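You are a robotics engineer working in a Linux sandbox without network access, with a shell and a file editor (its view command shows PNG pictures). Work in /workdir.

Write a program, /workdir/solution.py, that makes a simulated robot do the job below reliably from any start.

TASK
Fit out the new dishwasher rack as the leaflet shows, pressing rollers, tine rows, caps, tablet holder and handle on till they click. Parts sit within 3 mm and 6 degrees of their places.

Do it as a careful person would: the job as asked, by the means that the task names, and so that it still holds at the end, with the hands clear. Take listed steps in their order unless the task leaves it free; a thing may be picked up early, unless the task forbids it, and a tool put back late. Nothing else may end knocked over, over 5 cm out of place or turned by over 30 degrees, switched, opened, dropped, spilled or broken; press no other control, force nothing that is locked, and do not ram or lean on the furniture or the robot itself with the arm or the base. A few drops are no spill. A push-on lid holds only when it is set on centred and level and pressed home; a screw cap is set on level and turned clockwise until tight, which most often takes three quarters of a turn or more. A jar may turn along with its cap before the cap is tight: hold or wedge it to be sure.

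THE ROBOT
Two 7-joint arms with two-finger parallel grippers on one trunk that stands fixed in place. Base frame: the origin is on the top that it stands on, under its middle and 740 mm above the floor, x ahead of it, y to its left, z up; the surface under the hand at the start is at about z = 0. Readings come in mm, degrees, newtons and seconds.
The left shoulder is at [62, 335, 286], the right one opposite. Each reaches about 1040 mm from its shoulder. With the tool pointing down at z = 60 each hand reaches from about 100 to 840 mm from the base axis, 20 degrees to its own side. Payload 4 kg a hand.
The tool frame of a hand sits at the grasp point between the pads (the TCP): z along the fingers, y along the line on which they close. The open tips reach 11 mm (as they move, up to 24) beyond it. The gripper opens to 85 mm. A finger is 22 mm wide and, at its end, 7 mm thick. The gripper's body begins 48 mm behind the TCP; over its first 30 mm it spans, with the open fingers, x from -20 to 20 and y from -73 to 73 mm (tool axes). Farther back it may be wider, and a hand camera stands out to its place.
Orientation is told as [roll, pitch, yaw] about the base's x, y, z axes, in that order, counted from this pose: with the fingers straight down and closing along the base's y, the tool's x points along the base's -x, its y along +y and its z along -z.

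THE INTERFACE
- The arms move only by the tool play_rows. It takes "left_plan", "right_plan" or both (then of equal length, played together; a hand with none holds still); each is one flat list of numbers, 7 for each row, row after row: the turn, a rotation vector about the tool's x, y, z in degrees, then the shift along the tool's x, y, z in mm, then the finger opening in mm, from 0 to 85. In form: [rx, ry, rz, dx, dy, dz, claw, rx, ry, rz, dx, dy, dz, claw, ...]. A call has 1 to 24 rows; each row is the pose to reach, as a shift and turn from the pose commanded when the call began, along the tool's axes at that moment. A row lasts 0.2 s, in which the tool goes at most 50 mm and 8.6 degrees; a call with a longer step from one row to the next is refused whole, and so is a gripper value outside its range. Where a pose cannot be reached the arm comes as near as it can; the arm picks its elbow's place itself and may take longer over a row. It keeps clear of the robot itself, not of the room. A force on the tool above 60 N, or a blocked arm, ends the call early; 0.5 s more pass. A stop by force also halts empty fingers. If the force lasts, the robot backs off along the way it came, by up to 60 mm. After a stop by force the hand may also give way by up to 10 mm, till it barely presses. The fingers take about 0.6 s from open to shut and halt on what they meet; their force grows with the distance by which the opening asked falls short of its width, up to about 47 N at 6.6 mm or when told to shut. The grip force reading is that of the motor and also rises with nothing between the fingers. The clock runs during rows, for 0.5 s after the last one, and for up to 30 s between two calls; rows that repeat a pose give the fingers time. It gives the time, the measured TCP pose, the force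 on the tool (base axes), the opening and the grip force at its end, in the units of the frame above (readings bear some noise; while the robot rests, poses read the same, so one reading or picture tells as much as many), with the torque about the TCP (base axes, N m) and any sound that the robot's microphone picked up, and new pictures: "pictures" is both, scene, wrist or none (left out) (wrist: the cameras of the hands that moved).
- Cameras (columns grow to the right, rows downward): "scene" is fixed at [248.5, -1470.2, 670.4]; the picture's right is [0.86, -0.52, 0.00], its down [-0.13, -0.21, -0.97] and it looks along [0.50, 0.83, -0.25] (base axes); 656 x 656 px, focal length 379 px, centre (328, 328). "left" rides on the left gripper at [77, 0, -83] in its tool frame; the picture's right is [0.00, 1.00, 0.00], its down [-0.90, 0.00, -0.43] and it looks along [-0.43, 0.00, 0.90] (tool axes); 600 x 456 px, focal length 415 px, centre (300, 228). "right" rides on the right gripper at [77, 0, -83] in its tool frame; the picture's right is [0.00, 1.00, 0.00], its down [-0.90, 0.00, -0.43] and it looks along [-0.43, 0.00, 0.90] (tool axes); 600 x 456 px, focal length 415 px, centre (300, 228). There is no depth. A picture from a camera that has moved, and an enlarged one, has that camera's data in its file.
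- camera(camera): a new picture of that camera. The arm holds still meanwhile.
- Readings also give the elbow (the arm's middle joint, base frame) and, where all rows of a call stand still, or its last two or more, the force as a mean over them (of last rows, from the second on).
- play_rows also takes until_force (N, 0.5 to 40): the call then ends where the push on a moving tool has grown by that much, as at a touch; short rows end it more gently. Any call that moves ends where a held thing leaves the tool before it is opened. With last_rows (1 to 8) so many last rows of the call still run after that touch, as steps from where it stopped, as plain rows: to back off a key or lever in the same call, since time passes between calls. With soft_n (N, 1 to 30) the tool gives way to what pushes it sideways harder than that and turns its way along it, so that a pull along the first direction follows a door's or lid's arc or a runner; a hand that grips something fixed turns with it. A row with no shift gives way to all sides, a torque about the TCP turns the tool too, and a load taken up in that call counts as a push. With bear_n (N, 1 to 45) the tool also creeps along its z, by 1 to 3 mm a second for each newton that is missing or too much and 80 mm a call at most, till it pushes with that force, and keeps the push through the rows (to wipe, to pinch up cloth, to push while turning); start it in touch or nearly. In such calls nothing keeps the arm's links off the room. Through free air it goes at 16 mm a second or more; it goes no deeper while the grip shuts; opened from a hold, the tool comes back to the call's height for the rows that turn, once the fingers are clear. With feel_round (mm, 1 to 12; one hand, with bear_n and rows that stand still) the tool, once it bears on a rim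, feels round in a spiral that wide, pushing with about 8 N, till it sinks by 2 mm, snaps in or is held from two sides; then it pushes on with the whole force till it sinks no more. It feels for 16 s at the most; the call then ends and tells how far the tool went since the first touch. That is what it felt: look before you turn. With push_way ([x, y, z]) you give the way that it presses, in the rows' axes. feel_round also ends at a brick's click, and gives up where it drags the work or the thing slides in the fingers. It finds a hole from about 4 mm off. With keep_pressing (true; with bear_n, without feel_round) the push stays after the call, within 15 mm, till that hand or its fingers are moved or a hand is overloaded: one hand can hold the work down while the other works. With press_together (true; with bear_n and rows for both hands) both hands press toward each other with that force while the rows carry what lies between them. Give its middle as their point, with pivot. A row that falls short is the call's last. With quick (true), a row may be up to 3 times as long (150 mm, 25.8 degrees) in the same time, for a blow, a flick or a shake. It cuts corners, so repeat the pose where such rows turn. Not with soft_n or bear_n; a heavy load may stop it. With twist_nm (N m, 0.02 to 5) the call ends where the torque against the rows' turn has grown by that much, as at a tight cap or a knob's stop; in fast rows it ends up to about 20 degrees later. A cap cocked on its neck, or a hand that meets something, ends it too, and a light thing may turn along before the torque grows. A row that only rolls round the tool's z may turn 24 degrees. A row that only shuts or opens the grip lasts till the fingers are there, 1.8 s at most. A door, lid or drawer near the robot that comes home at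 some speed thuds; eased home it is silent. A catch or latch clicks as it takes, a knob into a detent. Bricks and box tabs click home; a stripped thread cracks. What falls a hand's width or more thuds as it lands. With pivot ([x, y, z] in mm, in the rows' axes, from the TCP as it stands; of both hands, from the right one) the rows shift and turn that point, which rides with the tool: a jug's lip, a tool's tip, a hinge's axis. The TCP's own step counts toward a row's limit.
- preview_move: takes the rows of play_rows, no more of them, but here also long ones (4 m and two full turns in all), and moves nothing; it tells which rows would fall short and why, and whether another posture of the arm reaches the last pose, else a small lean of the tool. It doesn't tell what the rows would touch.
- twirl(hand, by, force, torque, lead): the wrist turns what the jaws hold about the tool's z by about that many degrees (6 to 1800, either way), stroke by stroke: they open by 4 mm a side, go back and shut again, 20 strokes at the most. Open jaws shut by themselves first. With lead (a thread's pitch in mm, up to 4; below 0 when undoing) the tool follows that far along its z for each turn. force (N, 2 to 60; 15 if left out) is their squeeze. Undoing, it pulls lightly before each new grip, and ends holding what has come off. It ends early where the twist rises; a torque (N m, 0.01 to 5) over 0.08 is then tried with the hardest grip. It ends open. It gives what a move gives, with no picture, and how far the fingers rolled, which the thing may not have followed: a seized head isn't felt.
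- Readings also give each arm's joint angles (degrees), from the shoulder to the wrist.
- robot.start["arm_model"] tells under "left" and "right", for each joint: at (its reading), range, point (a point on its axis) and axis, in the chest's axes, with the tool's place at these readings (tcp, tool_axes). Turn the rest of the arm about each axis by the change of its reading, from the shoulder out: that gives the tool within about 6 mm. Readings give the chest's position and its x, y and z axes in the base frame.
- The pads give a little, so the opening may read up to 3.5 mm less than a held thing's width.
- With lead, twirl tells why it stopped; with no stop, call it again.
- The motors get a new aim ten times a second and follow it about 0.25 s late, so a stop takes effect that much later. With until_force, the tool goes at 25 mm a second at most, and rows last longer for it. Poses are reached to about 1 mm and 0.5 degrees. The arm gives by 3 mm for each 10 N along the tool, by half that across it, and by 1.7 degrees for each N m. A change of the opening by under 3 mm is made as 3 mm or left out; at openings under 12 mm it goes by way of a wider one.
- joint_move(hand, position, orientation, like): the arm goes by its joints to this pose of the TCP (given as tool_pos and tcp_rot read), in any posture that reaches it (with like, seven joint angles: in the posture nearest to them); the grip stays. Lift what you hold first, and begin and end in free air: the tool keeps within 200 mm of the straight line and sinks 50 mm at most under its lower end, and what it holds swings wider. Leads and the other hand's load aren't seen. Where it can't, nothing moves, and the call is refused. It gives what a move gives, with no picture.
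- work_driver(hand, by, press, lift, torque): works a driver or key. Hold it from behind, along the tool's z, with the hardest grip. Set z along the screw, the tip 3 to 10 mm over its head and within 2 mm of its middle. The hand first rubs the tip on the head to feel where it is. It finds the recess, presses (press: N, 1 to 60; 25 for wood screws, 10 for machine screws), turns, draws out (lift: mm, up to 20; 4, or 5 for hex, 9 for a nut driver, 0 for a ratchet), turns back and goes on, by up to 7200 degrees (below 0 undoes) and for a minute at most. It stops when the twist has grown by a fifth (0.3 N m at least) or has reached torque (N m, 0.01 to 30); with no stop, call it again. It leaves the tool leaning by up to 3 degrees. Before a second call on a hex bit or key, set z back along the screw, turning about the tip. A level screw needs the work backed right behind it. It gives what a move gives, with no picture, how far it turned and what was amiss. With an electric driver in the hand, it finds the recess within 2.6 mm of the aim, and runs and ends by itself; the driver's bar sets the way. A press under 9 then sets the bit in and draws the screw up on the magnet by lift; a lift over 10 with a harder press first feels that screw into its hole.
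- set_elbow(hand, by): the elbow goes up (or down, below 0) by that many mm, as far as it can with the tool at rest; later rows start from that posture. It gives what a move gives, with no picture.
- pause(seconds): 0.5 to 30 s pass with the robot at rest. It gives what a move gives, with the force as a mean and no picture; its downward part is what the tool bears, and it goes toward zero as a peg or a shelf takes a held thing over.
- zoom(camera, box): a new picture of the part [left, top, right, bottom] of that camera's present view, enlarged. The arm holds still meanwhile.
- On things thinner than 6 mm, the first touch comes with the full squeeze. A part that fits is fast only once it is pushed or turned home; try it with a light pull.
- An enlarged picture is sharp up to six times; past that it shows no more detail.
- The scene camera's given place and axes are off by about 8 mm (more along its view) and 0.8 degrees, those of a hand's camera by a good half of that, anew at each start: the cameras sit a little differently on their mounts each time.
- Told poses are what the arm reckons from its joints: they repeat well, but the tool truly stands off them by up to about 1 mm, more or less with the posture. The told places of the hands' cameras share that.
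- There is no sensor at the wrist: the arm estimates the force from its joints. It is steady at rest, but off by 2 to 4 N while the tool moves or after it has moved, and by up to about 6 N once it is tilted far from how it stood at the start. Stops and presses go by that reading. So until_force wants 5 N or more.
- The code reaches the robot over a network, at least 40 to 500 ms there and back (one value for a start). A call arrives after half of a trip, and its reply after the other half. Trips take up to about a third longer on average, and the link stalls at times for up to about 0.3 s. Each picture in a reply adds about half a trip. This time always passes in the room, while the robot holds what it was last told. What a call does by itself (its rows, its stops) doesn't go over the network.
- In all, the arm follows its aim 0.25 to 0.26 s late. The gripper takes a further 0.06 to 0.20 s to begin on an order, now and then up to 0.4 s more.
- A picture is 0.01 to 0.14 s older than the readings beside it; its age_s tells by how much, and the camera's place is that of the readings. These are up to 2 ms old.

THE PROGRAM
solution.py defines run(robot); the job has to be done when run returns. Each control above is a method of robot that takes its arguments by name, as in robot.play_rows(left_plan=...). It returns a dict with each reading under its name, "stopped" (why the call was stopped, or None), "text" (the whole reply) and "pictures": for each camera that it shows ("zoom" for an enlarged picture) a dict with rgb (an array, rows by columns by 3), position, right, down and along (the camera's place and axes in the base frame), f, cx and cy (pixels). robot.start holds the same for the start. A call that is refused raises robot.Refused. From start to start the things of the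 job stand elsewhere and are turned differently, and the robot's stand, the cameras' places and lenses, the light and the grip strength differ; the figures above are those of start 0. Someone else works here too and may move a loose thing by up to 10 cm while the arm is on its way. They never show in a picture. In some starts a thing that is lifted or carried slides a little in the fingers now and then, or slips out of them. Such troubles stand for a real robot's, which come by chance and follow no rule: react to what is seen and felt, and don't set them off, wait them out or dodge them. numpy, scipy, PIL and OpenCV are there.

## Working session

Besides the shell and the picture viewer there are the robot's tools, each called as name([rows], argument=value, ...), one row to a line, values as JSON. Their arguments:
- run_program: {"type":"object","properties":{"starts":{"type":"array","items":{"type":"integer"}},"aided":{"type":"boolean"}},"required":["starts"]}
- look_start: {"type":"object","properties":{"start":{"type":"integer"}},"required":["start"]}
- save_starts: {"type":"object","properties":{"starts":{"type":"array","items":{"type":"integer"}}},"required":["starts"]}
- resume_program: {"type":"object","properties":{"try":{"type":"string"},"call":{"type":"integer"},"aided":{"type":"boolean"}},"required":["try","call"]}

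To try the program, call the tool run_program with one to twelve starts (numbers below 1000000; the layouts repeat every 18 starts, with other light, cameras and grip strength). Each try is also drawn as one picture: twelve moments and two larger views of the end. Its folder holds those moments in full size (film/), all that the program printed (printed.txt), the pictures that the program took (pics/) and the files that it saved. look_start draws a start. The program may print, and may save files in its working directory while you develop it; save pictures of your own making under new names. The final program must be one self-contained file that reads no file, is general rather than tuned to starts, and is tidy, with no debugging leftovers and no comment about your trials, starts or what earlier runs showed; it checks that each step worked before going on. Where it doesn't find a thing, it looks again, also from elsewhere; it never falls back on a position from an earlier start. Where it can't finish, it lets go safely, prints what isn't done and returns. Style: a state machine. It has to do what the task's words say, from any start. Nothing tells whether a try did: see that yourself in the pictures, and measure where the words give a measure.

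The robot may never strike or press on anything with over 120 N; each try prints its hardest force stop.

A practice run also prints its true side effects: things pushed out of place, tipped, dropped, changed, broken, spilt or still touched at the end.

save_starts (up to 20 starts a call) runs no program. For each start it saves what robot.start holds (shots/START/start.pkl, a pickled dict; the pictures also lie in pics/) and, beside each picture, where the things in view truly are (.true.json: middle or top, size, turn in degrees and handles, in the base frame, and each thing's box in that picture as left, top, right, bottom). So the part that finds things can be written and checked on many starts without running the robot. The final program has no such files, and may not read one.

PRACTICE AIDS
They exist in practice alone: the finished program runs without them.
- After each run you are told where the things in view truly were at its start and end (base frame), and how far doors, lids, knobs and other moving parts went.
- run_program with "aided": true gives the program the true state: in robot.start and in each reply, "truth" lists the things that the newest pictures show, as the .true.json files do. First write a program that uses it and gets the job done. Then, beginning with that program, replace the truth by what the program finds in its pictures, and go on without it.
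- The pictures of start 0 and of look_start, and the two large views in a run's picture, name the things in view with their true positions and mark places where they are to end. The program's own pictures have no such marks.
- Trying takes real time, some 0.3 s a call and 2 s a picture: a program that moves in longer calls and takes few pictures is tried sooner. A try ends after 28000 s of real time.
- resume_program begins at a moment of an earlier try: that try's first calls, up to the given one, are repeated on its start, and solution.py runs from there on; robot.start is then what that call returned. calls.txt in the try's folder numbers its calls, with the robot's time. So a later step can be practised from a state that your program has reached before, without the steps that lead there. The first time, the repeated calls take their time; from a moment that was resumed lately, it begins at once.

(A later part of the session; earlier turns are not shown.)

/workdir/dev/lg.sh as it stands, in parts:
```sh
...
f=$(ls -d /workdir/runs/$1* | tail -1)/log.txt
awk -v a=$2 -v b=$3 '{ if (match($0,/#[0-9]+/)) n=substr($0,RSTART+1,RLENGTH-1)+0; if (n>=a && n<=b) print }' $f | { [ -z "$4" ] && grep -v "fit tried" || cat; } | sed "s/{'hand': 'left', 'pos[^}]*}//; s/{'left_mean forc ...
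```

```bash
cd /workdir && grep -n "it has moved\|fitted a tablet\|fitted a prong" runs/052_start139/log.txt | head -20; cat src/80_job.py
```

```text
1132:>>> fitted a prong cap
1293:>>> fitted a prong cap
1399:>>> fitted a prong cap
1510:>>> fitted a prong cap
1590:>>> fitted a prong cap
1759:>>> fitted a prong cap
1803:>>> tablet holder: it has moved
1840:>>> tablet holder: it has moved
1879:>>> tablet holder: it has moved
1919:>>> tablet holder: it has moved
2039:>>> fitted a tablet holder


# ---------------------------------------------------------------- the job

PARKED = pose((380, -620, 300), turn(Z, -90) @ POINTING_DOWN)
STEADY = np.array([0.7, 0.7, 0.3, 1, 1, 1.5])
SEATED = np.array([1, 1, 1.5, 2, 2, 2])
DIP = np.radians([4.6, -8.0, 0.0])
LIGHT_PRESS, MOST_PRESS = 15.0, 50.0
MOST_TAMPS, MOST_RESTS, MOST_SETBACKS = 2, 5, 20


class Job:
    """The state machine. Each state is a method that returns the next state, or None at the end."""

    def __init__(self, robot):
        self.robot, self.hand = robot, Hand(robot)
        self.open_seats, self.taken_seats = [(kind, seat) for kind in LEAFLET_ORDER for seat in kind.seats], {}
        self.scene = self.part = self.plan = self.target = None
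        self.setbacks = self.searches = self.rests = self.tries = self.tamps = self.checks = 0
        self.shunned = []

    # ------------------------------------------------------------ helpers

    @property
    def kind(self):
        return self.open_seats[0][0]

    @property
    def host(self):
        """What the next part goes on."""
        return next((part for part in self.scene.fitted if part.kind is self.kind.host), self.scene.rack)

    def seat(self):
        return self.host.pose @ self.open_seats[0][1]

    def setback(self, what, then):
        """Notes that something went wrong, and goes on to a state unless that has happened too often."""
        print(f"{self.kind.name}: {what}" if self.open_seats else what)
        self.setbacks += 1
        if self.part:
            self.part.setbacks += 1
        if self.setbacks > MOST_SETBACKS:
            raise Stuck("too many setbacks")
        return then

    def overview(self, distance=500, spacing=240, lanes=(-120,), lean=0.0):
        """Pictures that cover the bench."""
        spots = [BENCH_AXES @ (along, across, 0) for k, across in enumerate(lanes)
                 for along in np.arange(970, 200, -spacing)[::(-1) ** k]]
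        return [self.hand.look(spot, lean * ACROSS - Z, distance, -ALONG) for spot in spots]

    def close_views(self, part):
        """Pictures of a part from both its broad sides, or from both its ends if it lies, and a little from the robot's side."""
        axis = 2 if abs(part.pose[2, 2]) < 0.7 else int(part.shape.size[:2].argmin())
        way, distance = unit(part.pose[:3, axis] * [1, 1, 0]), 185 + 0.6 * part.shape.reach
        aside = 0.3 * np.cross(Z, way)
        aside *= np.sign(aside @ (part.middle() - SHOULDER))
        return way, [self.hand.look(part.middle(), side * 0.75 * way + aside - Z, distance, part=part) for side in (-1, 1)]

    def look_about(self, spot):
        """Brings the scene up to date round a spot."""
        self.scene.update([self.hand.look(spot * [1, 1, 0], side * 0.25 * ALONG - Z, 360) for side in (-1, 1)])

    def adopt(self, plan):
        self.plan, self.target = plan, inverse(self.host.pose) @ plan.end

    def goal(self, height=0.0):
        """The tool's pose that puts the held part so high above its next place."""
        where = self.host.pose @ self.target if self.plan.is_seating else self.plan.end
        return shifted(where @ inverse(self.hand.held.pose), height * Z)

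    def height(self):
        return self.hand.tool[2, 3] - self.goal()[2, 3]

    def withdraw(self, gap):
        """Opens the fingers and takes them up and away."""
        hand = self.hand
        hand.held = None
        hand.grip(gap)
        clear = shifted(hand.tool, ENTRY * way_out(hand.tool))
        hand.move(clear, step=8.0)
        hand.move(hand.above(clear, HOVER - ENTRY), step=25.0)
        hand.grip(OPEN)

    def touch_top(self, tool, gap):
        """Brings the fingertips down on a part, which they should meet at about this pose."""
        self.hand.grip(gap)
        self.hand.travel(self.hand.above(tool, 20))
        self.hand.creep(shifted(tool, 10 * Z))
        self.hand.touch(14)

    def on_seat(self):
        """The state that comes next if the part is on its seat, and None if it is not."""
        if self.kind.crown and self.tamps < MOST_TAMPS:
            return self.tamp if self.kind.stands_on(self.part.pose, self.seat()) else None
        return self.count if self.kind.is_at(self.part.pose, self.seat()) else None

    def is_home(self, part, views):
        """Fits a part to the views near its seat, and tells whether it is seen there."""
        part.expect(self.scene.rack.pose @ part.seat, SEATED)
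        self.scene.refit(part, views, (3, 1.2, 0.6))
        return part.support > GONE and part.kind.is_at(part.pose, part.anchor)

    # ------------------------------------------------------------ states: finding things

    def park(self):
        """Takes the right arm out of the way."""
        Arm(self.robot, "right").move(shifted(PARKED, (70, 290, 0)), PARKED)
        return self.survey

    def survey(self):
        """Finds the large things, measures the camera's mount on the rack, and finds the parts."""
        hand, views = self.hand, self.overview(lean=0.1 * (self.setbacks % 3))
        hand.camera.balance(views)
        rack = find_rack(views)
        leaflet = find_leaflet(views, rack)
        if leaflet.support < GONE:
            return self.setback("the leaflet was not made out", self.survey)
        hand.scene = Scene(rack, [], leaflet)
        spot = rack.pose[:3, 3] + 20 * Z
        closer = [hand.look(spot, toward - Z, distance, down) for toward, distance, down in (
            (0.5 * ALONG, 380, -ACROSS), (0.5 * ACROSS, 380, ACROSS), (-0.45 * ALONG, 380, -ALONG), (0.3 * ACROSS, 260, -ACROSS))]
        rack.expect(standing(rack.pose), STANDING)
        fit(views + closer, [rack], (), (18, 10, 5, 2.5, 1.2, 0.6), calibrate=True)
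        leaflet = find_leaflet(views, rack)
        if not has_stayed(rack, views + closer) or leaflet.support < FAINT:
            hand.scene, hand.camera.mount, hand.camera.lens = None, hand.camera.told, 1.0
            return self.setback("the rack or the leaflet was not made out", self.survey)
        rack.is_sure = True
        self.scene = hand.scene = Scene(rack, find_trays(views), leaflet)
        self.scene.update(views)
        return self.choose

    def choose(self):
        """Picks the loose part to deal with next."""
        if not self.open_seats:
            return self.check
        parts = [part for part in self.scene.loose if part.kind is self.kind]
        if not parts:
            return self.search
        self.part = min(parts, key=lambda part: (
            part.setbacks // 2, not part.is_sure, not self.scene.is_in_the_way(part),
            part.kind.nearest_rest(part.pose)[0], norm(part.middle() - SHOULDER)))
        return self.inspect

    def search(self):
        """Looks over the whole bench again, each time from elsewhere."""
        ways = [(500, 240, (-120,), 0.0), (340, 150, (-220, 0), 0.0), (400, 190, (-120, 120), 0.4), (300, 130, (-230, -60), -0.3)]
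        self.part, self.searches = None, self.searches + 1
        self.scene.update(self.overview(*ways[(self.searches - 1) % len(ways)]))
        if self.searches > 2 * len(ways):
            raise Stuck(f"no {self.kind.name} was found")
        return self.choose

    def look_round(self):
        """Looks from farther off at where the part was last."""
        self.look_about(self.part.middle())
        return self.choose

    def back_off(self):
        """Rises from whatever the hand has met, and looks at what is there."""
        hand, spot = self.hand, self.hand.tool[:3, 3]
        hand.move(hand.above(hand.tool, 30), step=10.0)
        self.setback("the way was blocked", None)
        if not self.scene:
            return self.survey
        self.look_about(spot)
        if hand.held:
            return self.replan if self.part.setbacks % 2 else self.put_aside
        self.shunned += [self.plan.grip] if self.plan else []
        return self.choose

    def find_rack_again(self):
        """Finds the rack after it has been moved."""
        scene, spot = self.scene, self.scene.rack.pose[:3, 3]
        views = [self.hand.look(spot + side * 60 * ALONG, 0.2 * ACROSS - Z, 430, side * ALONG) for side in (-1, 1)]
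        scene.find_rack_again(views)
        scene.update(views)
        return self.setback("the rack was not where it had been", self.replan if self.hand.held else self.choose)

    def inspect(self):
        """Looks closely at the part from two sides."""
        part, scene = self.part, self.scene
        way, views = self.close_views(part)
        scene.loose.remove(part)
        found = scene.identify(self.kind, [part.pose, *scene.guesses_round(part, views)], views, part.is_turned * part.pose[:3, 2])
        if found.support < (FAINT if part.is_sure else LIKELY) or scene.overlaps(found):
            scene.ruled_out += [] if part.is_sure else [part]
            return self.setback("it is not where it was seen", self.look_round) if part.is_sure else self.look_round
        part.pose, part.is_sure = found.pose, True
        scene.loose.append(part)
        scene.update(views, part)
        scene.level(part, views)
        if abs(part.pose[2, 2]) < 0.7 and abs(part.pose[:3, 2] @ way) < 0.6:
            return self.setback("it lies otherwise than it seemed", self.inspect)
        return self.prepare

    # ------------------------------------------------------------ states: moving a part

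    def prepare(self):
        """Plans the part's next move."""
        if not self.scene.rack.is_sure:
            return self.find_rack_again
        if self.on_seat():
            self.scene.loose.remove(self.part)
            self.hand.heard, self.target = "", self.open_seats[0][1]
            return self.on_seat()
        plan = plan_move(self.scene, self.part, self.seat(), self.shunned, self.rests)
        if not plan:
            return self.setback("no way to take it was found", self.drag)
        self.part.pose = plan.start
        self.adopt(plan)
        return self.grasp

    def drag(self):
        """Drags a part that the fingers cannot get round to where they have more room."""
        spot, shift = plan_drag(self.scene, self.part)
        tool, has_room = plan_touch(self.scene, self.part, spot, 0, 48, self.hand.joints)
        if not has_room:
            self.part.setbacks += 1
            return self.look_round
        self.touch_top(tool, 0)
        self.hand.creep(shifted(self.hand.tool, shift - 0.7 * Z), force=12.0)
        self.part.pose = shifted(self.part.pose, (self.hand.tool - tool)[:3, 3] * [1, 1, 0])
        self.withdraw(0)
        return self.look_round

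    def grasp(self):
        """Makes sure from just above that the part is still there, goes down round it and shuts the fingers."""
        hand, part, plan = self.hand, self.part, self.plan
        tool = part.pose @ plan.grip
        hover = shifted(tool, ENTRY * way_out(tool) + (HOVER - ENTRY) * Z)
        hand.travel(hand.above(hover))
        if apart(hand.tool, hover)[0] > HOVER:
            hand.grip(plan.start_gap)
            hand.creep(hover)
        part.expect(part.pose, STEADY)
        self.scene.refit(part, [hand.picture()], (2.5, 1.2, 0.6))
        if part.support < FAINT or apart(part.pose, part.anchor)[0] > 2.5:
            part.pose = part.anchor
            return self.miss("it has moved")
        tool = part.pose @ plan.grip
        hand.grip(plan.start_gap)
        hand.creep(shifted(tool, ENTRY * way_out(tool)))
        hand.creep(tool, step=4.0)
        if apart(hand.tool, tool)[0] > 2.5:
            self.withdraw(plan.start_gap)
            return self.miss("the fingers met something")
        hand.settle(tool)
        hand.grip(plan.hold.width - (4 if self.kind is BASKET else 9))
        if not -3.0 < hand.width - plan.hold.width < 2.5:
            self.withdraw(plan.start_gap)
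            return self.miss("the fingers did not close on it")
        self.scene.loose.remove(part)
        self.tries = 0
        hand.held = Body(part.kind, part.shape, inverse(plan.grip), GRIPPED, in_hand=True)
        hand.creep(shifted(hand.tool, 15 * Z), force=15.0)
        return self.carry

    def miss(self, what):
        self.shunned.append(self.plan.grip)
        return self.setback(what, self.inspect)

    def carry(self):
        """Takes the part to above its next place."""
        hand = self.hand
        hand.travel(hand.above(self.goal(), self.kind.lead + 25))
        view = hand.picture()
        if hand.has_slid(view, self.plan.hold):
            return self.setback("it slid in the fingers", self.replan)
        if not self.plan.is_seating:
            return self.set_down
        if hand.held.support < GONE:
            return self.setback("it is not seen in the fingers", self.put_aside)
        self.scene.follow_rack([view])
        return self.align if self.scene.rack.is_sure else self.find_rack_again

    def replan(self, to_seat=True):
        """Plans anew for the part as it is held now."""
        seat = self.seat() if to_seat else None
        plan = plan_onward(self.scene, self.part, self.plan.hold, inverse(self.hand.held.pose), seat)
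        if plan:
            self.adopt(plan)
        elif self.plan.is_seating:
            self.plan.is_seating, self.plan.end = False, self.part.pose
        return self.carry

    def put_aside(self):
        self.shunned.append(self.plan.grip)
        return self.replan(to_seat=False)

    def lose(self):
        """Deals with a part that has left the fingers."""
        hand = self.hand
        self.part.pose = hand.tool @ hand.held.pose
        self.withdraw(hand.gap)
        return self.setback("it slipped out", self.look_round)

    def set_down(self):
        """Sets the part down on the bench, to be taken up anew."""
        hand = self.hand
        hand.creep(self.goal(6))
        hand.creep(self.goal(0.3 if hand.held.support > FAINT else -3), step=1.5)
        self.part.pose = hand.tool @ hand.held.pose
        self.scene.loose.append(self.part)
        self.withdraw(self.plan.end_gap)
        self.rests += 1
        if self.rests % MOST_RESTS == 0:
            return self.setback("it gets no nearer to its seat", self.search)
        return self.choose if any(map(self.scene.is_in_the_way, self.scene.loose)) and self.part.setbacks else self.inspect

    # ------------------------------------------------------------ states: fitting a part

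    def align(self):
        """Brings the part to just above its seat, and measures both in one picture."""
        hand = self.hand
        hand.creep(self.goal(self.kind.lead + 8))
        if self.height() > self.kind.lead + 14:
            raise Blocked
        view = hand.picture()
        if hand.has_slid(view, self.plan.hold):
            hand.move(hand.above(hand.tool, 20), step=10.0)
            return self.setback("it slid in the fingers", self.replan)
        self.scene.follow_rack([view], (2, 0.6))
        if self.kind.host:
            self.scene.follow_part(self.host, [view])
        hand.heard = ""
        return self.press_on if self.kind.crown else self.ease_in

    def press_on(self):
        """Lowers the part till it touches, feels for the seat if need be, and presses lightly, so that it stays put in the grip."""
        hand, lead, snug = self.hand, self.kind.lead, self.kind.snug
        hand.move(self.goal(lead + 3), step=5.0)
        hand.settle(self.goal(lead + 3))
        hand.touch(lead + 6)
        if snug < lead and self.height() > (snug if self.tries else lead - 1.2):
            hand.feel()
        hand.press(min(LIGHT_PRESS, 0.5 * hand.squeeze), self.goal(-1.5)[2, 3])
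        return self.release if CLICK in hand.heard else self.judge

    def ease_in(self):
        """Dips a corner of a part that does not click into its seat, draws it toward the walls, rights and lowers it."""
        hand, kind, axes = self.hand, self.kind, self.scene.rack.pose[:3, :3]
        upright, drawn = self.host.pose @ self.target, -(1.3 if kind.host else 0.5) - 0.3 * self.tries
        tilted = nudged(upright, np.r_[0, 0, 0, axes @ DIP])

        def tool(where, aside, height):
            lift = upright[2, 3] + kind.lead + height - apply(where, kind.shape.skin)[:, 2].min()
            return shifted(where, axes @ (aside, aside, lift)) @ inverse(hand.held.pose)

        hand.move(tool(tilted, 2.5, 4), step=8.0)
        hand.settle(tool(tilted, 2.5, 4))
        if (hand.creep(tool(tilted, 2.5, -4), step=1.5) and hand.move(tool(tilted, drawn, -4), step=1.5)
                and hand.creep(tool(upright, drawn, -4), step=3.0, force=12.0)):
            hand.move(tool(upright, 0, -4), step=3.0)
            for _ in range(2):
                if self.height() > 2:
                    hand.touch(self.height() + 3, max(1.5, kind.lead / 20))
        return self.judge

    def judge(self):
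        """Looks whether the part has gone far enough onto its seat to be let go."""
        hand, view = self.hand, self.hand.picture()
        hand.has_slid(view, self.plan.hold)
        self.scene.follow_rack([view])
        return self.release if self.kind.stands_on(hand.tool @ hand.held.pose, self.seat(), 2.2) else self.retry

    def retry(self):
        """Lifts a part that has not gone on, to try again or to take it anew; it may be the wrong way up."""
        hand, kind, self.tries = self.hand, self.kind, self.tries + 1
        is_last = self.tries == (2 if kind.crown else 3)
        if is_last and kind in (CAP, HANDLE) and self.height() > kind.lead - 2:
            hand.held.expect(kind.end_for_end(hand.held.pose), GRIPPED)
            self.part.is_turned = True
        hand.move(hand.above(hand.tool, 20), step=10.0)
        return self.setback("it did not go on its seat", self.put_aside if is_last else self.replan)

    def release(self):
        self.part.pose, self.tamps = self.host.pose @ self.target, 0
        self.withdraw(self.plan.end_gap)
        return self.count if CLICK in self.hand.heard else self.verify

    def verify(self):
        """Looks how a part that has not clicked sits on its seat."""
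        scene, part = self.scene, self.part
        views = self.close_views(part)[1]
        scene.follow_rack(views, (2, 0.6), [part])
        part.expect(part.pose, SEATED)
        scene.refit(part, views, (3, 1.2, 0.6))
        if part.support > GONE and self.on_seat():
            return self.on_seat()
        scene.loose.append(part)
        self.shunned += [self.plan.grip] if self.plan else []
        return self.setback("it is not home", self.inspect)

    def tamp(self):
        """Presses the part home from above with the fingertips."""
        hand, (height, gap), self.tamps = self.hand, self.kind.crown, self.tamps + 1
        self.part.pose = self.host.pose @ self.target
        tool = plan_touch(self.scene, self.part, apply(self.part.pose, height * Z), gap, 16, hand.joints)[0]
        self.touch_top(tool, gap)
        hand.press(MOST_PRESS, tool[2, 3] - 3)
        self.withdraw(gap)
        return self.count if CLICK in hand.heard else self.verify

    def count(self):
        """Takes the part as fitted."""
        scene, part = self.scene, self.part
        print(f"fitted a {self.kind.name}")
        if self.kind.crown:
            part.pose = self.host.pose @ self.target
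        part.seat = inverse(scene.rack.pose) @ part.pose
        scene.fitted.append(part)
        self.taken_seats[part] = self.open_seats.pop(0)
        self.setbacks = self.searches = self.rests = self.tamps = 0
        self.shunned = []
        return self.choose

    # ------------------------------------------------------------ states: ending

    def check(self):
        """Looks whether all the parts still sit on the rack."""
        scene, self.part, self.checks = self.scene, None, self.checks + 1
        views = [self.hand.look(scene.rack.pose[:3, 3] + 30 * Z, side * 0.3 * ALONG - Z, 330) for side in (-1, 1)]
        scene.follow_rack(views)
        for part in list(scene.fitted):
            if not (self.is_home(part, views) or self.is_home(part, self.close_views(part)[1])):
                print(f"a {part.kind.name} is no longer on its seat")
                scene.fitted.remove(part)
                scene.loose.append(part)
                self.open_seats.append(self.taken_seats.pop(part))
        return self.choose if self.open_seats and self.checks < 3 else self.finish

    def give_up(self):
        """Sets down what the hand holds."""
        if self.hand.held:
            self.hand.move(self.hand.above(self.hand.tool, 20), step=10.0)
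            self.put_aside()
            self.hand.travel(self.hand.above(self.goal(), 30))
            self.set_down()
        return self.finish

    def finish(self):
        """Takes the hand clear and tells what is left."""
        left = [kind.name for kind, _ in self.open_seats]
        print("not fitted: " + ", ".join(left) if left else "the rack is fitted out")
        self.hand.move(shifted(self.hand.tool, max(250 - self.hand.tool[2, 3], 0) * Z), step=25.0)

    def advance(self, state):
        """Runs a state and gives the next one, also when it breaks off."""
        try:
            return state()
        except Slipped:
            return self.finish if state == self.give_up else self.lose
        except Blocked:
            return self.finish if state == self.give_up else self.back_off
        except (Stuck, self.robot.Refused) as reason:
            print(f"stopping: {reason}")
            return {self.give_up: self.finish, self.finish: None}.get(state, self.give_up)


def run(robot):
    job = Job(robot)
    state = job.park
    while state:
        state = job.advance(state)
```

```bash
cd /workdir && sed -n 1759,1960p runs/052_start139/log.txt | sed "s/{'hand': 'left', 'pos[^}]*}//; s/{'left_mean force.*//; s/ \+/ /g" | cut -c1-210
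```

```text
>>> fitted a prong cap
 truth prong cap [ 0.3 0.7 -0.6] 0 mine 0 [77.0, 96.0]
== choose #1012 t=1990 cpu=190
== inspect #1012 t=1990 cpu=190
 #1013 join n=0 p[668.3 533.9 151.6] F[ 0.4 0.4 -1.1] w85.2/0 
 #1014 join n=0 p[822.4 571.7 129.2] F[ 1.8 1. -1.2] w85.2/0 
 #1015 play {'until_force': 7.0} n=8 p[821.6 571.9 93.9] F[1.5 0.7 0.7] w85.2/0 
 #1016 camera
 #1017 play n=2 p[822.2 571.8 132.6] F[ 3. 0.4 -0.9] w85.2/0 
 #1018 join n=0 p[807. 593. 129.] F[ 2.9 0.3 -0.6] w85.2/0 
 LINK 60 j[-20.3 66.9 1.3 27.9 -4.1 68.1 85.4]
 #1019 join n=0 p[804.4 617.1 134.5] F[ 4.2 1.2 -0.3] w85.2/0 
 LINK 56 j[-29.1 68.2 -3.7 27.1 -16.4 68.2 153.7]
 #1020 play {'until_force': 7.0} n=10 p[804.7 615.7 92.5] F[2.9 1.1 0.7] w85.2/0 
 LINK 54 j[-28.5 69.4 -1.5 32. -19.4 62.4 155.8]
 #1021 camera
 fit tried tablet holder sup 0.62 n176 d[-2.7 -3.7 2. -0.2 1.3 -0.1] at[842. 598. 14.3] z[0.1 0.1 1. ] hol [29.1 17.4 10.6 22.1 4.5 21.6 15.9 24.5]
 fit tried tablet holder sup 0.78 n176 d[-2. 0.7 -0.9 0.7 0.3 0. ] at[840.9 597. 16.9] z[ 0. -0. 1.] hol [29. 24.1 5. 24.6 17.6 24.2 26.7 25.7]
 fit tried tablet holder sup 0.65 n176 d[ 1.1 1.9 -2.5 -2.5 7. -0. ] at[842.2 597.7 15.5] z[-0.1 -0. -1. ] hol [-29.1 -27.1 -10.4 -17.1 -16.4 -29.5 -2.2 -20.3]
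 fit tried tablet holder sup 0.77 n176 d[ 2.1 0.3 -0.9 0.7 0.4 0. ] at[840.9 597. 16.9] z[ 0. -0. 1.] hol [28.7 24.1 5. 24.6 17.5 24.2 27.3 25.6]
 fit tried tablet holder sup 0.78 n176 d[ 2.3 0.1 -1.1 0.7 0.3 0. ] at[840.9 597.1 16.7] z[-0. 0. -1.] hol [-28. -24.5 -5.1 -24.6 -17.8 -25.9 -25.5 -24.6]
 fit tried tablet holder sup 0.64 n176 d[ 0.2 -0.6 1.2 1.2 -0.1 -0.2] at[842.2 597.8 15.5] z[-0.1 -0. -1. ] hol [-29. -26.4 -10.2 -17.1 -16.3 -29.3 -2.2 -20.2]
 fit tried tablet holder sup 0.76 n176 d[ 0.1 0. -0.2 -0. 0. 0. ] at[840.9 597.1 16.7] z[-0. 0. -1.] hol [-27.6 -24.6 -5.1 -24.5 -17.8 -26. -26.2 -24.4]
 fit tried tablet holder sup 0.62 n176 d[-0.2 -0. -1.1 -1.1 -0.1 0.2] at[842. 598. 14.4] z[0.1 0.1 1. ] hol [28.9 17.9 10.6 24.4 5. 22. 12.8 26.7]
 fit tried tablet holder sup 0.74 n176 d[ 0.1 0.1 -0.2 0. -0.1 0. ] at[841. 597.1 16.7] z[-0. 0. -1.] hol [-27.4 -24.6 -5.1 -24.4 -17.7 -25.9 -26.3 -24.4]
 fit tried tablet holder sup 0.76 n176 d[-0. -0. 0.2 0. 0. 0. ] at[840.9 597. 16.9] z[ 0. -0. 1.] hol [28.8 24.1 5. 24.6 17.6 24.2 26.9 25.8]
 fit tried tablet holder sup 0.62 n176 d[-0.2 0.1 -1.2 -0.5 -0.1 0.1] at[841.9 597.9 14.3] z[0.1 0.1 1. ] hol [27.7 19. 10.4 26. 4.1 23. 19.2 29.6]
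 fit tried tablet holder sup 0.76 n176 d[-0. -0. 0.2 0. -0. 0. ] at[840.9 597. 16.9] z[ 0. -0. 1.] hol [28.9 24.1 5. 24.6 17.6 24.2 27. 25.7]
 fit tried tablet holder sup 0.63 n176 d[ 0.1 -0.5 1.1 1. -0.3 -0.2] at[842.2 597.7 15.5] z[-0.1 -0. -1. ] hol [-29.1 -26.7 -10.2 -17.2 -16.4 -29.5 -2.2 -20.3]
 fit tried tablet holder sup 0.76 n176 d[-0.1 -0. 0.1 0. -0. -0. ] at[840.9 597. 16.9] z[ 0. -0. 1.] hol [29.1 24.1 5. 24.6 17.7 24.2 26.3 25.8]
 fit tried tablet holder sup 0.76 n176 d[ 0. 0. -0.2 0.1 -0.2 -0. ] at[840.9 597.1 16.7] z[-0. 0. -1.] hol [-28.3 -24.4 -5.1 -24.6 -17.9 -25.8 -24.9 -24.6]
 fit level tablet holder sup 0.75 n176 d[ 0.1 0. -0. 0. -0.1 -0. ] at[840.9 597.1 16.9] 
 fit level tablet holder sup 0.74 n176 d[-0. -0.1 -0.7 0.1 0. -0. ] at[840.9 596.9 17.2] 
 truth cutlery divider [128.9 -1.1 -27.8] 0 mine 0 [4.0, 86.0]
== prepare #1021 t=2013 cpu=192
 plan S2.3 h0 29u/0>29u/0 g46,44 part-in-tool [-0. 0. 21.8] pick [830.4 594.1 36.2] place [598.4 378.9 42.9]
== grasp #1021 t=2013 cpu=195
 #1022 play n=2 p[804.2 616.3 136. ] F[ 2.1 0.2 -0.7] w85.2/0 
 LINK 57 j[-28.5 67.6 -1.4 28.1 -18.6 67.7 153.8]
 #1023 join n=0 p[817.7 609.9 134.4] F[ 2.4 0.9 -1.4] w85.2/0 
 #1024 join n=0 p[830.6 593.6 119.9] F[2.4 1.3 0.8] w85.2/0 
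 #1025 play {'until_force': 7.0} n=6 p[830.3 594.3 95.8] F[2.7 0.6 0.9] w85.2/0 
 #1026 camera
 fit grasp tablet holder sup 0.28 n60 d[ 1.7 0.9 -0.1 -0.7 1.4 0. ] at[842.9 598. 17.1] 
>>> tablet holder: it has moved
== inspect #1026 t=2030 cpu=195
 #1027 play n=2 p[830.4 594.7 128. ] F[ 3.5 0.5 -0.5] w85.2/0 
 #1028 join n=0 p[803.9 564.6 146.6] F[ 2.2 1.3 -0.6] w85.2/0 
 #1029 play {'until_force': 7.0} n=12 p[803.6 565.4 92.2] F[1.8 1.5 0.9] w85.2/0 
 #1030 camera
 #1031 play n=3 p[803.9 565.9 144.7] F[ 2.5 -0.5 -1.5] w85.2/0 
 #1032 join n=0 p[778.3 595.2 124.2] F[ 2.5 0.7 -0.4] w85.2/0 
 #1033 join n=0 p[781.1 626.2 146.6] F[3.8 1. 0.2] w85.2/0 
 #1034 play {'until_force': 7.0} n=6 p[782.1 625.1 126.1] F[2.5 1.3 0. ] w85.2/0 
 #1035 camera
 fit tried tablet holder sup 0.59 n176 d[ 0.3 0.7 -1.6 -3.5 -3.5 -0.1] at[840.3 598.5 15.6] z[-0.1 0.1 1. ] hol [ 8.2 16.3 9.8 12.9 1.8 18.1 10.1 26. ]
 fit tried tablet holder sup 0.53 n176 d[ 1.4 3.5 -2.1 6.6 -7.4 -0.1] at[839.6 597.7 15.6] z[-0.1 -0.1 1. ] hol [ 2.1 17. 9.9 21.7 1.1 17.9 8.3 6.1]
 fit tried tablet holder sup 0.60 n176 d[ 0.3 2.4 -2.4 0.4 -1.4 0. ] at[840.6 598.3 15.4] z[ 0. 0. -1.] hol [-16.8 -17.8 -8. -18.7 -9.2 -12.8 -25.1 -20.7]
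 fit tried tablet holder sup 0.32 n176 d[ 1.4 -1.5 -1.5 0.2 0.1 -1.8] at[838.8 599.4 21.4] z[ 0.4 -0.9 -0. ] hol [ 14. 2.1 1.3 3.1 -17.4 -20.3 -1.7 -1.5]
 fit tried tablet holder sup 0.36 n176 d[ 1.9 -2.3 -3.1 2.8 1.2 1.6] at[839.4 598.6 20.6] z[-0.4 0.9 0.1] hol [ -1.1 -2. -20.6 -2.2 2.4 4.5 14.3 1.6]
 fit tried tablet holder sup 0.62 n176 d[-0.5 0.7 0.3 -3.6 -1.1 -0.3] at[840.1 598.3 16. ] z[ 0.1 -0.1 -1. ] hol [ -1.7 -9.7 -8.7 -16.9 -1.9 -25.7 -13.3 -18.3]
 fit tried tablet holder sup 0.60 n176 d[ 2.3 2.1 0.1 -6.1 5.8 0.1] at[840.5 598.3 15.4] z[ 0. 0. -1.] hol [-16.4 -17.7 -7.9 -18.5 -8.5 -12.9 -25.2 -20.6]
 fit tried tablet holder sup 0.57 n176 d[ 0.6 -1.1 0.4 -5.5 -4.7 -0.5] at[840. 598.5 15.7] z[-0.1 0.1 1. ] hol [ 5.2 14.8 7.9 4. 2.9 10.1 8.8 13.9]
 fit tried tablet holder sup 0.45 n176 d[ 1.6 -1.8 -3.9 -6.2 -2.5 0.3] at[840.4 597.5 15.9] z[-0.4 0.9 -0.1] hol [-22.6 -1.1 -1.3 -2.2 18.5 1.5 1. 5.4]
 fit tried tablet holder sup 0.47 n176 d[ 0.6 -1.3 -6. -5.1 -2.5 1.3] at[840.3 597.5 16. ] z[ 0.5 -0.9 0. ] hol [ 1.1 1.2 21.7 2.9 -2.2 -3.7 -12.7 -14.5]
 fit tried tablet holder sup 0.58 n148 d[ 1.6 -3.3 0.9 -12.7 -6.3 -0.2] at[840.3 597.9 16. ] z[-0.2 0.3 0.9] hol [ 1.5 16.6 4.2 8.4 2.1 17.8 2.4 8.9]
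 fit tried tablet holder sup 0.58 n176 d[ 0.5 -1.2 0.3 -5.7 -3.9 -0.6] at[840.1 598.5 15.6] z[-0.1 0.1 1. ] hol [ 7.7 15.5 7.4 3.6 4.4 10. 9.8 13.6]
 fit tried tablet holder sup 0.58 n148 d[ -0.6 2.6 -0.5 -13.7 -4.1 -1.6] at[840.3 597.9 16. ] z[ 0.2 -0.3 -0.9] hol [-11.9 -1.7 -7.9 -6.9 -6.3 -11. -9.4 -4.3]
 fit tried tablet holder sup 0.47 n176 d[-0.6 -0.1 -0.2 -0.9 -0.2 2.1] at[840.2 597.7 15.9] z[ 0.4 -0.9 0.1] hol [ 21.7 1.9 1.3 1.2 -18.8 -4.6 -1.3 -1.6]
 fit tried tablet holder sup 0.38 n176 d[ 0.5 -1.6 -0.8 2.6 1.1 -3.5] at[841.5 596.2 15.9] z[-0.4 0.9 0. ] hol [ -1.3 -13.7 -40. -0.9 1.6 19.7 14.5 1.4]
 fit level tablet holder sup 0.60 n176 d[-0.1 -0.9 0.3 -3.6 0.8 -0.5] at[840.4 598.5 15.8] 
 fit level tablet holder sup 0.64 n176 d[ 0.5 -1.9 -0.1 -0. 0. 0. ] at[840.8 596.6 17.8] 
 truth cutlery divider [128.8 -1.4 -27.2] 0 mine 0 [4.0, 86.0]
== prepare #1035 t=2047 cpu=197
 plan S2.2 h0 29u/0>29u/0 g46,44 part-in-tool [ 0. 0. 21.8] pick [830.3 593.8 36.8] place [598.4 378.9 42.9]
== grasp #1035 t=2047 cpu=198
 #1036 play n=2 p[781.7 625. 149.6] F[3. 1.5 0.2] w85.2/0 
 #1037 join n=0 p[830.4 593.2 127.3] F[2.4 0.9 0.3] w85.2/0 
 #1038 play {'until_force': 7.0} n=8 p[830.3 594.2 95.8] F[3.7 0.5 1.6] w85.2/0 
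 #1039 camera
 fit grasp tablet holder sup 0.25 n60 d[ 1.7 1. -0.1 -0.8 1.4 -0. ] at[842.9 597.7 17.7] 
>>> tablet holder: it has moved
== inspect #1039 t=2056 cpu=199
 #1040 play n=2 p[830.4 594.6 127.6] F[ 1.8 1.6 -0.3] w85.2/0 
 #1041 join n=0 p[781.7 626.2 148.7] F[ 3.1 0.6 -0.3] w85.2/0 
 #1042 play {'until_force': 7.0} n=6 p[781.9 625.5 126.4] F[3.1 1.2 1. ] w85.2/0 
 #1043 camera
 #1044 play n=2 p[782.4 625. 147.8] F[ 2.5 1.4 -0.2] w85.2/0 
 #1045 join n=0 p[777.5 596. 125. ] F[ 2.1 0.1 -0.4] w85.2/0 
 #1046 join n=0 p[803.9 564.2 144. ] F[ 2.2 1.3 -0.3] w85.2/0 
 #1047 play {'until_force': 7.0} n=12 p[803. 565.1 93.2] F[3. 1.6 1.2] w85.2/0 
 #1048 camera
 fit tried tablet holder sup 0.76 n176 d[-0.1 0. -0.1 -0.2 0.3 -0. ] at[840.9 596.6 17.7] z[0. 0. 1.] hol [20.2 17.6 16.8 15.7 15.5 13.7 23. 14.7]
 fit tried tablet holder sup 0.77 n176 d[ 0.8 -0.8 -0.2 -0.2 0.4 -0. ] at[840.9 596.6 17.7] z[0. 0. 1.] hol [15.1 21.9 28.5 14.8 14.7 19.6 8.6 21.6]
 fit tried tablet holder sup 0.77 n176 d[ 1. -0.7 -0.2 -0.2 0.4 -0. ] at[840.9 596.6 17.6] z[-0. -0. -1.] hol [-15.2 -14.9 -28.2 -21.6 -14.8 -21.6 -8.6 -20. ]
 fit tried tablet holder sup 0.77 n176 d[ 0.4 1.2 -0.2 -0.2 0.4 -0. ] at[840.9 596.6 17.7] z[0. 0. 1.] hol [15.1 21.9 28.5 14.8 14.7 19.6 8.6 21.6]
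 fit tried tablet holder sup 0.77 n176 d[ 0.6 1.2 -0.2 -0.2 0.4 -0. ] at[840.9 596.6 17.6] z[-0. -0. -1.] hol [-15.2 -14.9 -28.3 -21.6 -14.7 -21.4 -8.6 -20. ]
 fit tried tablet holder sup 0.77 n176 d[-0. 0. -0. -0.1 -0. 0. ] at[840.9 596.6 17.7] z[-0. -0. -1.] hol [-19.8 -15.8 -17. -17.6 -15.7 -14.8 -22.9 -13.7]
 fit tried tablet holder sup 0.76 n176 d[-0. -0. -0. -0.1 0. 0. ] at[840.9 596.6 17.6] z[-0. -0. -1.] hol [-15.2 -14.9 -28.3 -21.7 -14.8 -21.4 -8.6 -20. ]
 fit tried tablet holder sup 0.77 n176 d[-0. 0. 0. 0.1 0. -0. ] at[840.9 596.6 17.7] z[0. 0. 1.] hol [15.1 21.9 28.5 14.8 14.7 19.6 8.6 21.6]
 fit tried tablet holder sup 0.76 n176 d[-0. -0. -0. -0.1 0. 0. ] at[840.9 596.6 17.6] z[-0. -0. -1.] hol [-15.2 -14.9 -28.3 -21.6 -14.8 -21.4 -8.6 -20. ]
 fit tried tablet holder sup 0.77 n176 d[ 0. 0. 0. 0.1 -0. -0. ] at[840.9 596.6 17.7] z[0. 0. 1.] hol [15.1 21.9 28.5 14.8 14.7 19.6 8.6 21.6]
 fit tried tablet holder sup 0.76 n176 d[ 0. 0. 0. 0.1 0. -0. ] at[840.9 596.6 17.7] z[0. 0. 1.] hol [20.1 17.7 16.9 15.7 15.5 13.7 23. 14.7]
 fit tried tablet holder sup 0.77 n176 d[ 0. 0. 0. 0.1 -0. -0. ] at[840.9 596.6 17.7] z[0. 0. 1.] hol [15.1 21.9 28.5 14.8 14.7 19.6 8.6 21.6]
 fit tried tablet holder sup 0.76 n176 d[-0. -0. -0. -0.1 -0. 0. ] at[840.9 596.6 17.6] z[-0. -0. -1.] hol [-15.2 -14.9 -28.2 -21.7 -14.8 -21.5 -8.6 -20. ]
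 fit tried tablet holder sup 0.77 n176 d[ 0. 0. 0. 0.1 0. -0. ] at[840.9 596.6 17.7] z[0. 0. 1.] hol [15.1 21.9 28.5 14.8 14.7 19.6 8.6 21.6]
 fit tried tablet holder sup 0.76 n176 d[-0. -0. -0. -0. -0. 0.] at[840.9 596.6 17.6] z[-0. -0. -1.] hol [-15.2 -14.9 -28.2 -21.6 -14.8 -21.4 -8.6 -20. ]
 fit level tablet holder sup 0.76 n176 d[ 0. -0. -0. -0. 0. 0.] at[840.9 596.6 17.7] 
 fit level tablet holder sup 0.76 n176 d[-0. 0. -0.1 -0. 0. -0. ] at[840.9 596.7 17.7] 
 truth cutlery divider [128.9 -1.3 -27.3] 0 mine 0 [4.0, 86.0]
== prepare #1048 t=2072 cpu=200
 plan S3.8 h0 22u/0>22u/0 g46,46 part-in-tool [ 0. 0. 26.5] pick [831.1 594. 42.3] place [599.2 378.9 48.5]
== grasp #1048 t=2072 cpu=201
 #1049 play n=3 p[803.1 565.3 145. ] F[ 2.1 1.2 -2.2] w85.2/0 
 #1050 join n=0 p[831.4 594.2 123.4] F[ 2.7 2.2 -1. ] w85.2/0 
 LINK 60 j[-19.9 66.6 -0.7 31.5 -1.5 59.6 5.2]
 #1051 play {'until_force': 7.0} n=6 p[830.5 593.8 101.9] F[2.1 0.5 1.6] w85.2/0 
 LINK 59 j[-19.9 67.3 -0.7 33.7 -1.4 56.6 5.3]
 #1052 camera
 fit grasp tablet holder sup 0.39 n60 d[ 2.3 1. -0.3 -1.1 1.9 -0. ] at[843.7 597.9 17.5] 
>>> tablet holder: it has moved
== inspect #1052 t=2081 cpu=201
 #1053 play n=2 p[830.4 594. 124.9] F[ 2.7 2. -0.2] w85.2/0 
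 LINK 61 j[-19.9 66.2 -0.7 32.1 -1.4 59.2 5.3]
 #1054 join n=0 p[803.6 564.8 143.7] F[ 2.7 1.6 -0.8] w85.2/0 
 #1055 play {'until_force': 7.0} n=12 p[804.4 564.8 93.4] F[2.7 2.4 1. ] w85.2/0 
 #1056 camera
 #1057 play n=3 p[804.5 564.4 144. ] F[2.3 1.3 0. ] w85.2/0 
 #1058 join n=0 p[780.2 595. 125. ] F[2.7 0.4 0.4] w85.2/0 
 #1059 join n=0 p[781.1 625.3 146.7] F[ 1.9 0.4 -1.3] w85.2/0 
 #1060 play {'until_force': 7.0} n=6 p[781.4 625.2 126.3] F[2.7 1.4 1.5] w85.2/0 
 #1061 camera
 fit tried tablet holder sup 0.82 n176 d[-0. -0. -0.2 -0.1 0.4 -0. ] at[841. 596.7 17.5] z[0. 0. 1.] hol [23.9 16.8 15.9 14.1 18.7 16.2 21.6 17.7]
 fit tried tablet holder sup 0.82 n176 d[ 0.9 0.7 -0.3 -0.1 0.4 -0. ] at[841. 596.7 17.5] z[0. 0. 1.] hol [17.4 19.8 7.6 22.5 16.1 23.5 26.9 15.6]
 fit tried tablet holder sup 0.82 n176 d[ 1.1 0.7 -0.4 -0.1 0.5 -0. ] at[841. 596.7 17.5] z[-0. -0. -1.] hol [-17.2 -22.3 -7.6 -20.2 -16.1 -15.9 -27.3 -23.1]
 fit tried tablet holder sup 0.82 n176 d[ 0.9 -0.9 -0.3 -0.1 0.4 -0. ] at[841. 596.7 17.5] z[0. 0. 1.] hol [17.4 19.8 7.6 22.4 16.1 23.5 26.9 15.6]
 fit tried tablet holder sup 0.82 n176 d[ 1.1 -0.8 -0.4 -0.1 0.5 -0. ] at[841. 596.7 17.5] z[-0. -0. -1.] hol [-17.2 -22.3 -7.6 -20.2 -16.1 -15.9 -27.3 -23.1]
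 fit tried tablet holder sup 0.82 n176 d[ 0. 0. -0.1 -0.1 0.1 0. ] at[841. 596.6 17.5] z[-0. -0. -1.] hol [-23.5 -14.3 -16.2 -16.8 -18.9 -17.9 -21.3 -16.2]
 fit tried tablet holder sup 0.82 n176 d[ 0. 0. -0.1 -0.1 0.1 0. ] at[841. 596.7 17.5] z[-0. -0. -1.] hol [-17.2 -22.3 -7.6 -20.2 -16.1 -15.9 -27.3 -23.1]
 fit tried tablet holder sup 0.82 n176 d[ 0. 0. 0. 0.1 -0.1 -0. ] at[841. 596.7 17.5] z[0. 0. 1.] hol [17.4 19.8 7.6 22.4 16.1 23.5 26.9 15.6]
 fit tried tablet holder sup 0.82 n176 d[ 0. 0. -0. -0.1 0.1 0. ] at[841. 596.6 17.5] z[-0. -0. -1.] hol [-17.2 -22.3 -7.6 -20.2 -16.1 -15.8 -27.3 -23.1]
 fit tried tablet holder sup 0.82 n176 d[ 0. 0. 0. 0.1 -0.1 -0. ] at[841. 596.7 17.5] z[0. 0. 1.] hol [17.4 19.8 7.6 22.5 16.1 23.5 26.9 15.6]
 fit tried tablet holder sup 0.82 n176 d[ 0. 0. 0. 0.1 -0.1 -0. ] at[841. 596.7 17.5] z[0. 0. 1.] hol [23.9 16.8 15.9 14.1 18.7 16.2 21.6 17.7]
 fit tried tablet holder sup 0.82 n176 d[ 0. 0. 0. 0.1 -0.1 -0. ] at[841. 596.7 17.5] z[0. 0. 1.] hol [17.4 19.8 7.6 22.5 16.1 23.5 26.9 15.6]
 fit tried tablet holder sup 0.82 n176 d[ 0. 0. -0.1 -0.1 0.1 0. ] at[841. 596.7 17.5] z[-0. -0. -1.] hol [-17.2 -22.3 -7.6 -20.2 -16.1 -15.8 -27.3 -23.1]
 fit tried tablet holder sup 0.82 n176 d[ 0. 0. 0. 0.1 -0.1 -0. ] at[841. 596.7 17.5] z[0. 0. 1.] hol [17.4 19.8 7.6 22.4 16.1 23.5 26.9 15.6]
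 fit tried tablet holder sup 0.82 n176 d[ 0. 0. -0. -0.1 0.1 0. ] at[841. 596.6 17.5] z[-0. -0. -1.] hol [-17.3 -22.3 -7.6 -20.2 -16.1 -15.8 -27.3 -23.1]
 fit level tablet holder sup 0.82 n176 d[-0. -0. -0. -0. 0. 0.] at[841. 596.7 17.5] 
 fit level tablet holder sup 0.81 n176 d[ 0. -0. -0.3 -0. 0. -0. ] at[841. 596.7 17.6] 
 truth cutlery divider [129. -1.3 -27.4] 0 mine 0 [4.0, 86.0]
== prepare #1061 t=2098 cpu=203
 plan S3.8 h0 22u/0>22u/0 g46,46 part-in-tool [ 0. 0. 26.5] pick [831.2 594. 42.2] place [599.2 378.9 48.5]
== grasp #1061 t=2098 cpu=203
 #1062 play n=2 p[782.3 625.5 147.6] F[3.1 1.4 0.9] w85.2/0 
 #1063 join n=0 p[831.2 593.8 124.3] F[1.7 0.8 0.1] w85.2/0 
 LINK 60 j[-19.8 66.5 -1. 31.3 -0.8 59.8 5.2]
 #1064 play {'until_force': 7.0} n=6 p[830.9 594.4 102.3] F[2.2 2.3 1.2] w85.2/0 
 LINK 59 j[-20.1 67.4 -1.2 33.5 -1.1 56.7 5.1]
 #1065 camera
 fit grasp tablet holder sup 0.39 n60 d[ 2. 0.7 -0.2 -1.5 2.5 0. ] at[843.6 597.7 17.3] 
>>> tablet holder: it has moved
== inspect #1065 t=2105 cpu=203
 #1066 play n=2 p[831.5 594.5 124.9] F[ 1.6 1.3 -0.1] w85.2/0 
 LINK 60 j[-20. 66.5 -1.1 31.3 -1.1 59.7 5. ]
 #1067 join n=0 p[781.6 625.3 146.1] F[3.2 1.5 0. ] w85.2/0 
 #1068 play {'until_force': 7.0} n=5 p[780.9 625.2 127. ] F[2.5 2.5 0.9] w85.2/0 
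 #1069 camera
 #1070 play n=2 p[781.5 625.1 147.4] F[3.3 1.1 0.1] w85.2/0 
 #1071 join n=0 p[778.7 594.3 124.9] F[2.6 1.1 0.5] w85.2/0 
 #1072 join n=0 p[803.9 563.9 144.5] F[ 2.4 1.2 -0.1] w85.2/0 
 #1073 play {'until_force': 7.0} n=12 p[804.1 565.3 92.8] F[1.7 1. 1.3] w85.2/0 
 #1074 camera
 fit tried tablet holder sup 0.69 n176 d[-0.3 1.1 0.5 6.8 -0.4 -0. ] at[840.6 596.1 17.9] z[-0. -0.1 1. ] hol [ 1.8 15.1 11.8 15.4 17.3 20.6 24.8 17.5]
 fit tried tablet holder sup 0.62 n176 d[ 0.8 0.9 -2.3 0.3 -0.9 0. ] at[840.6 598.5 15.5] z[-0. -0. 1.] hol [12.5 20.5 24.4 9.7 18.3 20.7 6.8 18.8]
 fit tried tablet holder sup 0.73 n176 d[ 0.8 -0.9 -0. -0.4 0.1 -0. ] at[840.8 596.6 17.8] z[-0. -0. -1.] hol [-14.3 -14.4 -28.5 -22.4 -15.9 -21.2 -7.3 -19. ]
 fit tried tablet holder sup 0.68 n176 d[ 0.6 1.9 0.2 6.8 -0.3 0. ] at[840.6 596.1 18. ] z[-0. -0.1 1. ] hol [14.5 2.3 22.1 10.3 16.5 22. 12. 26. ]
 fit tried tablet holder sup 0.73 n176 d[ 0.7 0.9 -0.1 -0.4 0.1 -0. ] at[840.8 596.6 17.8] z[-0. -0. -1.] hol [-14.3 -14.4 -28.5 -22.5 -15.9 -21.1 -7.4 -19.1]
 fit tried tablet holder sup 0.64 n176 d[-0.1 -3. -3.2 11.4 -0.5 0.2] at[840.6 595.8 15.3] z[ 0. 0.3 -0.9] hol [ -1.8 -8. -10.1 -15.5 -10.4 -20.3 -2.7 -13.1]
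 fit tried tablet holder sup 0.62 n176 d[-0.2 -0.1 0. 0. -0.4 0. ] at[840.5 598.4 15.5] z[ 0. 0. -1.] hol [-11.1 -10.6 -25.4 -21.2 -18. -18. -6.7 -20.7]
 fit tried tablet holder sup 0.72 n176 d[-0. 0.1 -0. 0.2 0.1 0. ] at[840.8 596.6 17.8] z[0. 0. 1.] hol [14.3 22.8 28.7 14.5 15.9 18.9 7.4 20.9]
 fit tried tablet holder sup 0.64 n176 d[-0.1 -3.3 -3.1 12.4 0.3 0.4] at[840.5 595.8 15.6] z[-0. 0.3 -0.9] hol [ -9.8 -5.6 -23.9 -2.1 -14.9 -3.7 -28. -2. ]
 fit tried tablet holder sup 0.62 n176 d[-0.1 2. -2.2 0.8 -0.7 0. ] at[840.5 598.4 15.6] z[-0. -0. 1.] hol [12.6 21. 23.6 10. 18.4 20.7 6.7 18.8]
 fit tried tablet holder sup 0.65 n176 d[ 0.1 -0. 0.1 -0.3 -0.3 -0.2] at[840.6 595.8 15.4] z[-0. -0.3 1. ] hol [ 1.8 15.6 10.6 8.1 10.7 13.3 2.9 20. ]
 fit tried tablet holder sup 0.62 n176 d[-0. 0.1 -0. -0. 0.4 0. ] at[840.6 598.5 15.5] z[-0. -0. 1.] hol [12.3 20.5 24.6 9.7 18.3 20.7 6.7 18.8]
 fit tried tablet holder sup 0.73 n176 d[-0. -0. 0. -0.1 -0.1 0. ] at[840.8 596.6 17.8] z[-0. -0. -1.] hol [-14.3 -14.3 -28.5 -22.7 -16. -21. -7.3 -19.1]
 fit tried tablet holder sup 0.66 n166 d[ 0. 0.1 0.1 0.5 -0. 0. ] at[840.5 595.8 15.6] z[ 0. -0.3 0.9] hol [10.3 2.1 23.6 5.4 14.9 2. 28.1 3.7]
 fit tried tablet holder sup 0.62 n176 d[-0.2 -0. -0.1 -0. -0.8 0. ] at[840.5 598.4 15.5] z[ 0. 0. -1.] hol [-11.2 -10.5 -25.4 -21.2 -18. -17.9 -6.7 -20.8]
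 fit level tablet holder sup 0.73 n176 d[ 0. -0. 0. -0.1 0. 0. ] at[840.8 596.6 17.8] 
 fit level tablet holder sup 0.72 n176 d[-0. 0. -0. -0. 0. 0.] at[840.8 596.7 17.8] 
 truth cutlery divider [128.8 -1.3 -27.2] 0 mine 0 [4.0, 86.0]
== prepare #1074 t=2121 cpu=205
 plan S3.9 h0 29d/0>29d/0 g46,44 part-in-tool [-0. -0. 23.3] pick [832.5 588.4 38.2] place [598.1 375.9 44.2]
== grasp #1074 t=2121 cpu=206
 #1075 play n=3 p[803.7 565. 141.6] F[2.3 1.6 0.4] w85.2/0 
 #1076 join n=0 p[832.6 588.5 122.3] F[1.5 0.9 0.3] w85.2/0 
 #1077 play {'until_force': 7.0} n=6 p[832.3 587.8 98. ] F[1. 2.1 0.6] w85.2/0 
 #1078 camera
 fit grasp tablet holder sup 0.82 n88 d[-0.3 0.3 -0. -0. 0.6 0. ] at[840.6 596.9 17.8] 
 #1079 play n=1 p[832.4 587.8 98.2] F[0.9 2.1 0.5] w46.5/0 
 #1080 play {'until_force': 7.0} n=8 p[832.6 588.9 62.4] F[1.7 1.1 1.1] w46.5/0 
 #1081 play {'until_force': 7.0} n=8 p[833.1 588.9 38.6] F[1.1 2.2 1.4] w46.5/0 
 LINK 60 j[-12.2 69.5 1.8 43.9 20.5 43.1 135.1]
```

```bash
cd /workdir && cat dev/show.py; ls runs/052_start139 | head; ls runs/052_start139/pics | tail -60 | head -40
```

```text
exec(open('/workdir/dev/lib.py').read())
run=Run(sys.argv[1]); ims=[]; mode=sys.argv[2]
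for n in map(int,sys.argv[3:]):
    V,S,part,held=run.load(n); v=[v for v in V if v.n==n][0]
    tgt=held if held and run.rec(n)['state'] not in('grasp','release','verify','inspect') else part
    if mode=='full': im=draw(v,[b for b in [S.rack,*S.loose,*S.fitted]+([tgt] if tgt and tgt not in S.loose+S.fitted else [])])
    elif mode=='raw': im=draw(v,[])
    elif mode=='rawpart':
        px,_=v.project(apply(v.place(tgt),tgt.shape.skin)); lo=np.maximum(px.min(0)-30,0).astype(int); hi=(px.max(0)+30).astype(int); im=draw(v,[],(),3,(*lo,*hi))
    else: im=around(v,tgt,3,30,[b for b in S.bodies(S.trays) if b is not part])
    im=np.ascontiguousarray(im); cv2.putText(im,str(n),(5,18),0,.6,(255,255,255),2); ims.append(im)
cv2.imwrite('/tmp/s.png',sheet(ims,1800))
calls.txt
film
film.png
log.txt
pics
printed.txt
rec.pkl
solution.py
760_left.json
760_left.png
771_left.json
771_left.png
773_left.json
773_left.png
782_left.json
782_left.png
789_left.json
789_left.png
793_left.json
793_left.png
809_left.json
809_left.png
814_left.json
814_left.png
819_left.json
819_left.png
828_left.json
828_left.png
830_left.json
830_left.png
841_left.json
841_left.png
849_left.json
849_left.png
852_left.json
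852_left.png
869_left.json
869_left.png
875_left.json
875_left.png
879_left.json
879_left.png
890_left.json
890_left.png
893_left.json
893_left.png
905_left.json
905_left.png
```

```bash
cd /workdir && python3 dev/show.py 052_start139 full 1021 1026 1052 1078
```

```text
(no output)
```

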